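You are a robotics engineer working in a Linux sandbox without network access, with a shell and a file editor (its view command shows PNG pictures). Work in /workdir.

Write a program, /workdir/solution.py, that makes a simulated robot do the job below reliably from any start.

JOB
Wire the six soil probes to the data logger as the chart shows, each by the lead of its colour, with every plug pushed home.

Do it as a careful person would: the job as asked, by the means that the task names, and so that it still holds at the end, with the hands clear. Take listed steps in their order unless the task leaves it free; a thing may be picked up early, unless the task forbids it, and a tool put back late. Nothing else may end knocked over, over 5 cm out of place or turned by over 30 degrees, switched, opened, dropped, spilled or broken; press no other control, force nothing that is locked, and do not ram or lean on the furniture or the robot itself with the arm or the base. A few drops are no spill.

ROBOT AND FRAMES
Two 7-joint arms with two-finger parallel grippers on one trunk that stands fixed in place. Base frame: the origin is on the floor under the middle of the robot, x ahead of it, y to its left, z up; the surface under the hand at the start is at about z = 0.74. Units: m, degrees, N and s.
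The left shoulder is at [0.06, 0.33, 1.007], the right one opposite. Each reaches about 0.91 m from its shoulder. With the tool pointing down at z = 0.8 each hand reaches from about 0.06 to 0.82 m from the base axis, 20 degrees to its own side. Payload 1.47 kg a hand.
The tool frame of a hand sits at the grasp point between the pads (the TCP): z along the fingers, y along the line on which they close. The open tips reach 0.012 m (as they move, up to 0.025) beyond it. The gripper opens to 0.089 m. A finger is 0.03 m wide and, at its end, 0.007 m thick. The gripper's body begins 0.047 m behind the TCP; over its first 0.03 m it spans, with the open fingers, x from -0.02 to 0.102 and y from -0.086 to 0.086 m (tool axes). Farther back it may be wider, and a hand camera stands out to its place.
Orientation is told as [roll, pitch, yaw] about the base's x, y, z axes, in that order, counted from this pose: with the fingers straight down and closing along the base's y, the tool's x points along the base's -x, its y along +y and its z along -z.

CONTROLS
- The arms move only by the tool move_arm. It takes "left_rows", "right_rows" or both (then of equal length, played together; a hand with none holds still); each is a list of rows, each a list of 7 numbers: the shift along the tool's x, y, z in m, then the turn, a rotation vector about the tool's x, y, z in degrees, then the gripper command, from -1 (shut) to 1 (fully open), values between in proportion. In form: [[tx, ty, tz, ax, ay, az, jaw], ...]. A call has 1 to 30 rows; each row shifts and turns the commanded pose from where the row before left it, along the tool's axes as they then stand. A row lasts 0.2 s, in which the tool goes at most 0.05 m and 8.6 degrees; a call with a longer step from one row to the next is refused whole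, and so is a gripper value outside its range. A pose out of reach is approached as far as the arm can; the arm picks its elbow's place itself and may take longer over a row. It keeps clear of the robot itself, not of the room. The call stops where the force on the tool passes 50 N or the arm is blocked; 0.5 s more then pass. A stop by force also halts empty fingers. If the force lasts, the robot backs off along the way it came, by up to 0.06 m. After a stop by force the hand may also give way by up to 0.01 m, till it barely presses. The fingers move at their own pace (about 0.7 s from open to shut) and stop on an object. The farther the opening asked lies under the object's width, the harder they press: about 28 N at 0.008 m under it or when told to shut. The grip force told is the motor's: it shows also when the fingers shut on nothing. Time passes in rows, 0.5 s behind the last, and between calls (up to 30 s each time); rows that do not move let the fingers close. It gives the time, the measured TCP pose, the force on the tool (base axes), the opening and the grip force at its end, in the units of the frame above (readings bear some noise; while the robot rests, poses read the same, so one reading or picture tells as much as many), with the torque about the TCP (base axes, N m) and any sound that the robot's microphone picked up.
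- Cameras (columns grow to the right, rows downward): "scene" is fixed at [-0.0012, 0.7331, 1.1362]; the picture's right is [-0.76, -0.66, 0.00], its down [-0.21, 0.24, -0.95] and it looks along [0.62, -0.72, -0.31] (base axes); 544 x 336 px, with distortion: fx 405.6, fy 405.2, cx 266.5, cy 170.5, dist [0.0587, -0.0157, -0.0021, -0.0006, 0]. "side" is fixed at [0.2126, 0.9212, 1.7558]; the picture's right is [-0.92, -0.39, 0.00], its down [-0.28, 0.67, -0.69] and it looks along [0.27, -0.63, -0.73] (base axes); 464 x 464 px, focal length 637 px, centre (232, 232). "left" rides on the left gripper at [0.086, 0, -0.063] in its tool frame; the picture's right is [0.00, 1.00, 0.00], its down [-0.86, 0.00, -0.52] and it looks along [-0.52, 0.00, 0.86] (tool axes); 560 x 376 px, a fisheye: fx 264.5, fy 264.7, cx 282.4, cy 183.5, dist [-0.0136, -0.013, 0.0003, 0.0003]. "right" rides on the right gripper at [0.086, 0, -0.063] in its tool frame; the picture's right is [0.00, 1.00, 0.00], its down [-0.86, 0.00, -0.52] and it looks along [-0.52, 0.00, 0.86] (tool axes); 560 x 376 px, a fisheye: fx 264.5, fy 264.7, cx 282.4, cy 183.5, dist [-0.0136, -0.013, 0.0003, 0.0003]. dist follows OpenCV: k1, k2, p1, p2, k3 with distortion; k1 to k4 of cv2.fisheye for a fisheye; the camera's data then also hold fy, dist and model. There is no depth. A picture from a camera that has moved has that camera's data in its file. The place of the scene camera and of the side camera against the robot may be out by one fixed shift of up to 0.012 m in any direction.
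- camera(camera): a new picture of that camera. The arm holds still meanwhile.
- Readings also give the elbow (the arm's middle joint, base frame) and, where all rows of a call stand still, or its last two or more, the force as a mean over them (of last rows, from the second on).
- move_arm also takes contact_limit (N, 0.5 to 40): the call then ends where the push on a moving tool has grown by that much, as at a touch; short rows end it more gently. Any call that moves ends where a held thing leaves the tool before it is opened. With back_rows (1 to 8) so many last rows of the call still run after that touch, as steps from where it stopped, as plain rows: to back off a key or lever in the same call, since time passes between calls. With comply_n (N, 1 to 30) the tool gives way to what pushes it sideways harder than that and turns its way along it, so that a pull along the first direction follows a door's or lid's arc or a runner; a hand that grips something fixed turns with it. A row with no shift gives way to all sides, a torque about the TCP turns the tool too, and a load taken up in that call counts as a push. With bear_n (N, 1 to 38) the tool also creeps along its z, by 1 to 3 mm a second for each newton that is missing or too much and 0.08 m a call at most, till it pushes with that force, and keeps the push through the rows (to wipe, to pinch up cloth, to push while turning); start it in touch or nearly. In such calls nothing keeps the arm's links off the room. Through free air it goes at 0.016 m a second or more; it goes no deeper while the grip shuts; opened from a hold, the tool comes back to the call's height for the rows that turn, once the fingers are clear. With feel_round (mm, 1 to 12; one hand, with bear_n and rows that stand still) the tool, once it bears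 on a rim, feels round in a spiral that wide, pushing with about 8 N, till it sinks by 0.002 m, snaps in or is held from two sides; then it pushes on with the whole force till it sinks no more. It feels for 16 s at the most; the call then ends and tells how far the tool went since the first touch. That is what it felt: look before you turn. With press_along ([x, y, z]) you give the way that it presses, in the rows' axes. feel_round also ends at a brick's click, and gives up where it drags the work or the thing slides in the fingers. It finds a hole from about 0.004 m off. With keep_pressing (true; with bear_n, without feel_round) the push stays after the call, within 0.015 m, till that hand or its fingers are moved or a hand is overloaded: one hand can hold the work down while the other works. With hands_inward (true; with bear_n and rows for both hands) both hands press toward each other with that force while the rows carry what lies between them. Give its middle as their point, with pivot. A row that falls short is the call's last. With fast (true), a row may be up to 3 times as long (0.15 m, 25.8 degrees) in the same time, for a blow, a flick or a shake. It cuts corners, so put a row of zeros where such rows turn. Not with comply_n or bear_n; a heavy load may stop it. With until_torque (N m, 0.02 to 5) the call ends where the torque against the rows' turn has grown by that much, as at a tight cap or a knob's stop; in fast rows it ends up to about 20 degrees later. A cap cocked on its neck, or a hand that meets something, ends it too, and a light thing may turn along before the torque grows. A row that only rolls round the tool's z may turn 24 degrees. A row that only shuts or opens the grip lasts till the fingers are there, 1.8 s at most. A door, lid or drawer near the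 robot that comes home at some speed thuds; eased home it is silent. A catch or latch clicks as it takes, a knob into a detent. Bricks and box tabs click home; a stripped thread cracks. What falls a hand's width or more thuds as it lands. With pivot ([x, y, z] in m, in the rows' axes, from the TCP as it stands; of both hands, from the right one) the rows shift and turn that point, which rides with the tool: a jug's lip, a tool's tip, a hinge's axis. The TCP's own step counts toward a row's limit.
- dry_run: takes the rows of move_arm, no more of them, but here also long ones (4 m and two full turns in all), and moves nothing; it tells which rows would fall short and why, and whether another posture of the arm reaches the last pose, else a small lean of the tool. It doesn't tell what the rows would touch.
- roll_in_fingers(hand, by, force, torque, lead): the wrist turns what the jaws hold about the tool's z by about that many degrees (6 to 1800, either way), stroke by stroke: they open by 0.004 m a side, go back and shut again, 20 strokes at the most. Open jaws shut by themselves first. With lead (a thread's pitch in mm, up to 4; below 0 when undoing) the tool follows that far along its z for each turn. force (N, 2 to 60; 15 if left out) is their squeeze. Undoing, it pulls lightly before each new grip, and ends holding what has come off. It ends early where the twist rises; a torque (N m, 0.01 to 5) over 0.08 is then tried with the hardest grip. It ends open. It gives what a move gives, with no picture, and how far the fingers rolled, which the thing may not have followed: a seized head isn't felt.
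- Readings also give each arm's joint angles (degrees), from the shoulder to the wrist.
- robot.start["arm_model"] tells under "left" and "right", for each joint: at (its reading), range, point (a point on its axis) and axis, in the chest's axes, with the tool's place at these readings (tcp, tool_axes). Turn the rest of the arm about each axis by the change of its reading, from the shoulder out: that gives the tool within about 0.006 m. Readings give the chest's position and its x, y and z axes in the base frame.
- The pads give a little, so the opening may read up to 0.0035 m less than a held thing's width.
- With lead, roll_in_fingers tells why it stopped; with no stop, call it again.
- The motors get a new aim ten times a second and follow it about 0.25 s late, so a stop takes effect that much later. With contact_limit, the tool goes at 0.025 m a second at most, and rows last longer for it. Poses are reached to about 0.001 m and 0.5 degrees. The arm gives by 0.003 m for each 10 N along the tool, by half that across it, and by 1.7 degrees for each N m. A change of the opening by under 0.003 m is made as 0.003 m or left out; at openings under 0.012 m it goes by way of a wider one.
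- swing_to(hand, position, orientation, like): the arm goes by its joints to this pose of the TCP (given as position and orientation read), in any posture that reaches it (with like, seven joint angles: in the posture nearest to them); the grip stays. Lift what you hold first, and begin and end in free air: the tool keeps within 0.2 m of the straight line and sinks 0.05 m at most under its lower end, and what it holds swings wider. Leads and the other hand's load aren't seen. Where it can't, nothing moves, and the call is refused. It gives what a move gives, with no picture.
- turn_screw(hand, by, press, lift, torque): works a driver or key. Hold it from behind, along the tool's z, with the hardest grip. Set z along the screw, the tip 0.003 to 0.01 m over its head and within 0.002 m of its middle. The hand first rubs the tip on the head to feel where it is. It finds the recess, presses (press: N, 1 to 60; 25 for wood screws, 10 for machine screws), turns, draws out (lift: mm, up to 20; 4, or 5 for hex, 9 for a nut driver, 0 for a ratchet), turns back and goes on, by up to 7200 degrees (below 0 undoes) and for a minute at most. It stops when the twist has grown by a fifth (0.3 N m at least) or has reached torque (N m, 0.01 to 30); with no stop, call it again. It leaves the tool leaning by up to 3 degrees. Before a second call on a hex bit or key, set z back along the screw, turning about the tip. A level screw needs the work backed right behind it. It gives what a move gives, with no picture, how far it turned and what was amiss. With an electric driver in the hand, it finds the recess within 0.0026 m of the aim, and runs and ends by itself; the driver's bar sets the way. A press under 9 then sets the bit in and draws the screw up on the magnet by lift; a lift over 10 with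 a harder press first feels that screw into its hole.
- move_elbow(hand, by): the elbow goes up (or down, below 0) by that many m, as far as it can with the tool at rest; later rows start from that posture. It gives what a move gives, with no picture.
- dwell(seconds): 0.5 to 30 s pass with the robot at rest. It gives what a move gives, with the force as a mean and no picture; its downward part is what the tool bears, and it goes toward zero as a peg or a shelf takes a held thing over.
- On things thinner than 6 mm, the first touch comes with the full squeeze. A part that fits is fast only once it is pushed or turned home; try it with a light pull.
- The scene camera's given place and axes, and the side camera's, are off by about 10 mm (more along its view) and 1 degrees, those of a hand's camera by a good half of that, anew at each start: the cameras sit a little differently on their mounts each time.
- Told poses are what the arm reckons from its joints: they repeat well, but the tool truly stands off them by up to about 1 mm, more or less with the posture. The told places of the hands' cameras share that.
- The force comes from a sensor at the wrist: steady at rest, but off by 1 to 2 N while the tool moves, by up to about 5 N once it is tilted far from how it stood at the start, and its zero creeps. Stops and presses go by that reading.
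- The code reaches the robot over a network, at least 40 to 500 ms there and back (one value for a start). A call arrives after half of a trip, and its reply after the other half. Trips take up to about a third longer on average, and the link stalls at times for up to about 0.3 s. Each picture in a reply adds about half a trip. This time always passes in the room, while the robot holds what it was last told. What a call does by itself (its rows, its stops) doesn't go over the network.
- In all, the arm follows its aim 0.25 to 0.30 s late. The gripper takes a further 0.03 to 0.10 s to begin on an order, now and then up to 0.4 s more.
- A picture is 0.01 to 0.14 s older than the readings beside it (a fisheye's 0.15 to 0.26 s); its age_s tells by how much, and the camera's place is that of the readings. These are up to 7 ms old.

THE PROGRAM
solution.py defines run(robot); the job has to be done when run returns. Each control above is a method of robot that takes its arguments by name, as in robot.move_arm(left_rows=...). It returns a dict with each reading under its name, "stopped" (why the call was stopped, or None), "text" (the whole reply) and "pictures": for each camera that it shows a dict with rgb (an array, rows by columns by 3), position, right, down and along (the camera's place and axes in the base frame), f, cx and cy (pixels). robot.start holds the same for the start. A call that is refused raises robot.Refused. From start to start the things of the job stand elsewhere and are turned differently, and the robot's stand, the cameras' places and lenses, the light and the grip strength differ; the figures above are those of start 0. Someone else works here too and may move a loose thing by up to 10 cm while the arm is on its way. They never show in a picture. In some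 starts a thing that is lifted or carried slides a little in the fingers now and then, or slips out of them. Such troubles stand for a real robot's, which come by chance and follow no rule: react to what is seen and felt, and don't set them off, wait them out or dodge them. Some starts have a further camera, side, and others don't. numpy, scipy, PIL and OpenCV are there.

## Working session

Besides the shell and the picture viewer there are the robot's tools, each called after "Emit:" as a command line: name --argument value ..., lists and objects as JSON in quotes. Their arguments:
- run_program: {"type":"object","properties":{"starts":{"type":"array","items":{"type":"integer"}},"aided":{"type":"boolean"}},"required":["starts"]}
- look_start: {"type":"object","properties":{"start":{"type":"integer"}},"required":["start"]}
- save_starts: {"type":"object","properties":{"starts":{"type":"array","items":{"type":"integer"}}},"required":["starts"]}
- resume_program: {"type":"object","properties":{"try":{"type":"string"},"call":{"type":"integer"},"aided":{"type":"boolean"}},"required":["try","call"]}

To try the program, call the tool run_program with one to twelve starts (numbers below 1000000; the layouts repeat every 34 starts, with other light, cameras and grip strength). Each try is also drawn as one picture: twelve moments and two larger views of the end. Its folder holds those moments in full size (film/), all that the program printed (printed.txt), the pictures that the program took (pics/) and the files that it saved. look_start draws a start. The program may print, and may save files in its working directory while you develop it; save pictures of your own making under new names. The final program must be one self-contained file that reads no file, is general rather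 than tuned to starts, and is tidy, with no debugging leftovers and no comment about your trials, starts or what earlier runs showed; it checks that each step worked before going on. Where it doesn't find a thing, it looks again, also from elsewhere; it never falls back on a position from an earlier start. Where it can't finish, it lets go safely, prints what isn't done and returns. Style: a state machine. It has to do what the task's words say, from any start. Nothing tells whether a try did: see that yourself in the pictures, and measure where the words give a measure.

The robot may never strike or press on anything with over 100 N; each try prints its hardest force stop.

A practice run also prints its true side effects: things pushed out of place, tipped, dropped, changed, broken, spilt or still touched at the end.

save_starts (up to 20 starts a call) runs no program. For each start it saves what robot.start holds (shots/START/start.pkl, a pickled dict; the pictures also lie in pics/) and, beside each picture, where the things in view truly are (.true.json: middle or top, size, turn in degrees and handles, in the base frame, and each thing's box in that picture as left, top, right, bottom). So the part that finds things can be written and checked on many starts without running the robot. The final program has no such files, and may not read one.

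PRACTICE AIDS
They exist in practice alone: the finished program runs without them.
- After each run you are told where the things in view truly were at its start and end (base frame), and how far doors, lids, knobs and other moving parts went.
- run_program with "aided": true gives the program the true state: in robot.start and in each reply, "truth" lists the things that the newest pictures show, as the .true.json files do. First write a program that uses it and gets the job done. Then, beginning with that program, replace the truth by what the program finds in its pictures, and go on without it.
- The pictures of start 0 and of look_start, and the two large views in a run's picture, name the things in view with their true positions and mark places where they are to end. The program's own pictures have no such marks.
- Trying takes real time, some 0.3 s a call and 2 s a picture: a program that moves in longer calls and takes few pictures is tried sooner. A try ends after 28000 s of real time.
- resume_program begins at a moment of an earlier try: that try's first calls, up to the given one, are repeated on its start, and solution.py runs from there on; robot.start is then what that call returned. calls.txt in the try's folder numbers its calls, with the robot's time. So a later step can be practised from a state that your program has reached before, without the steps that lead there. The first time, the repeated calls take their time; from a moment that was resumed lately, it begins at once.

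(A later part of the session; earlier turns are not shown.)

View /workdir/v/a.png

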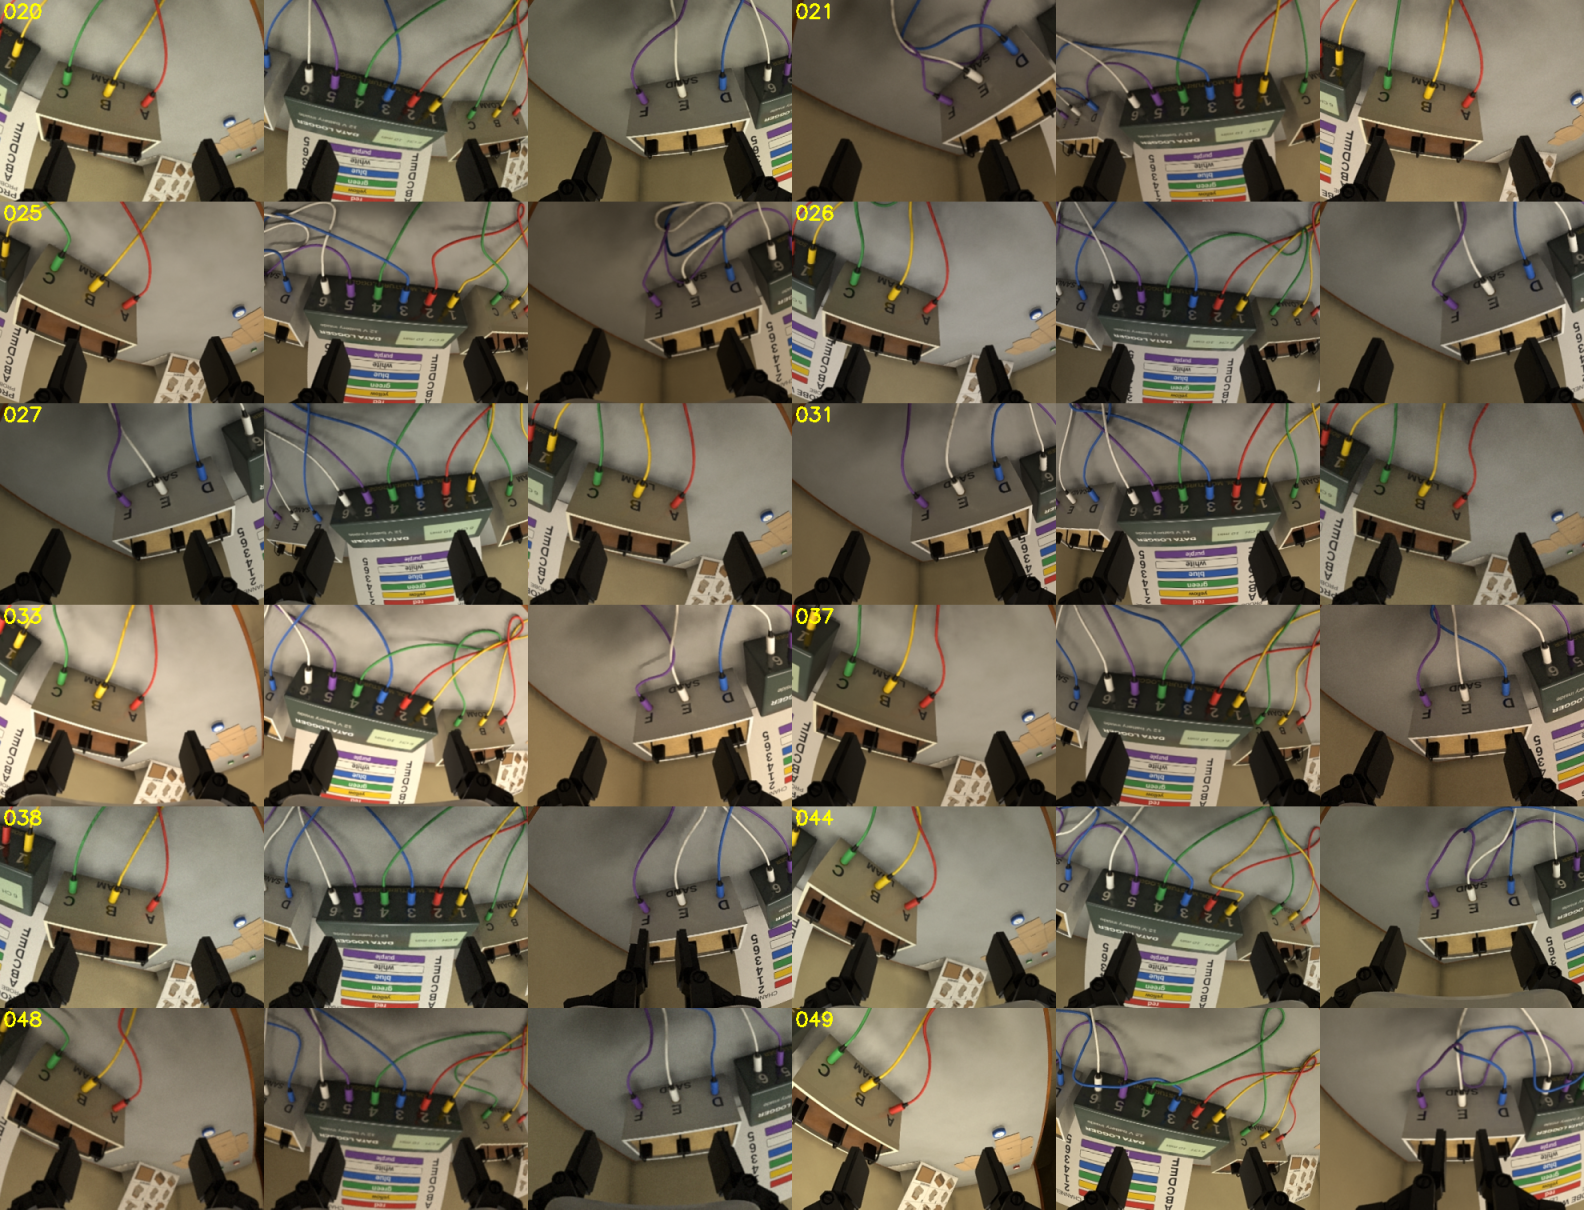

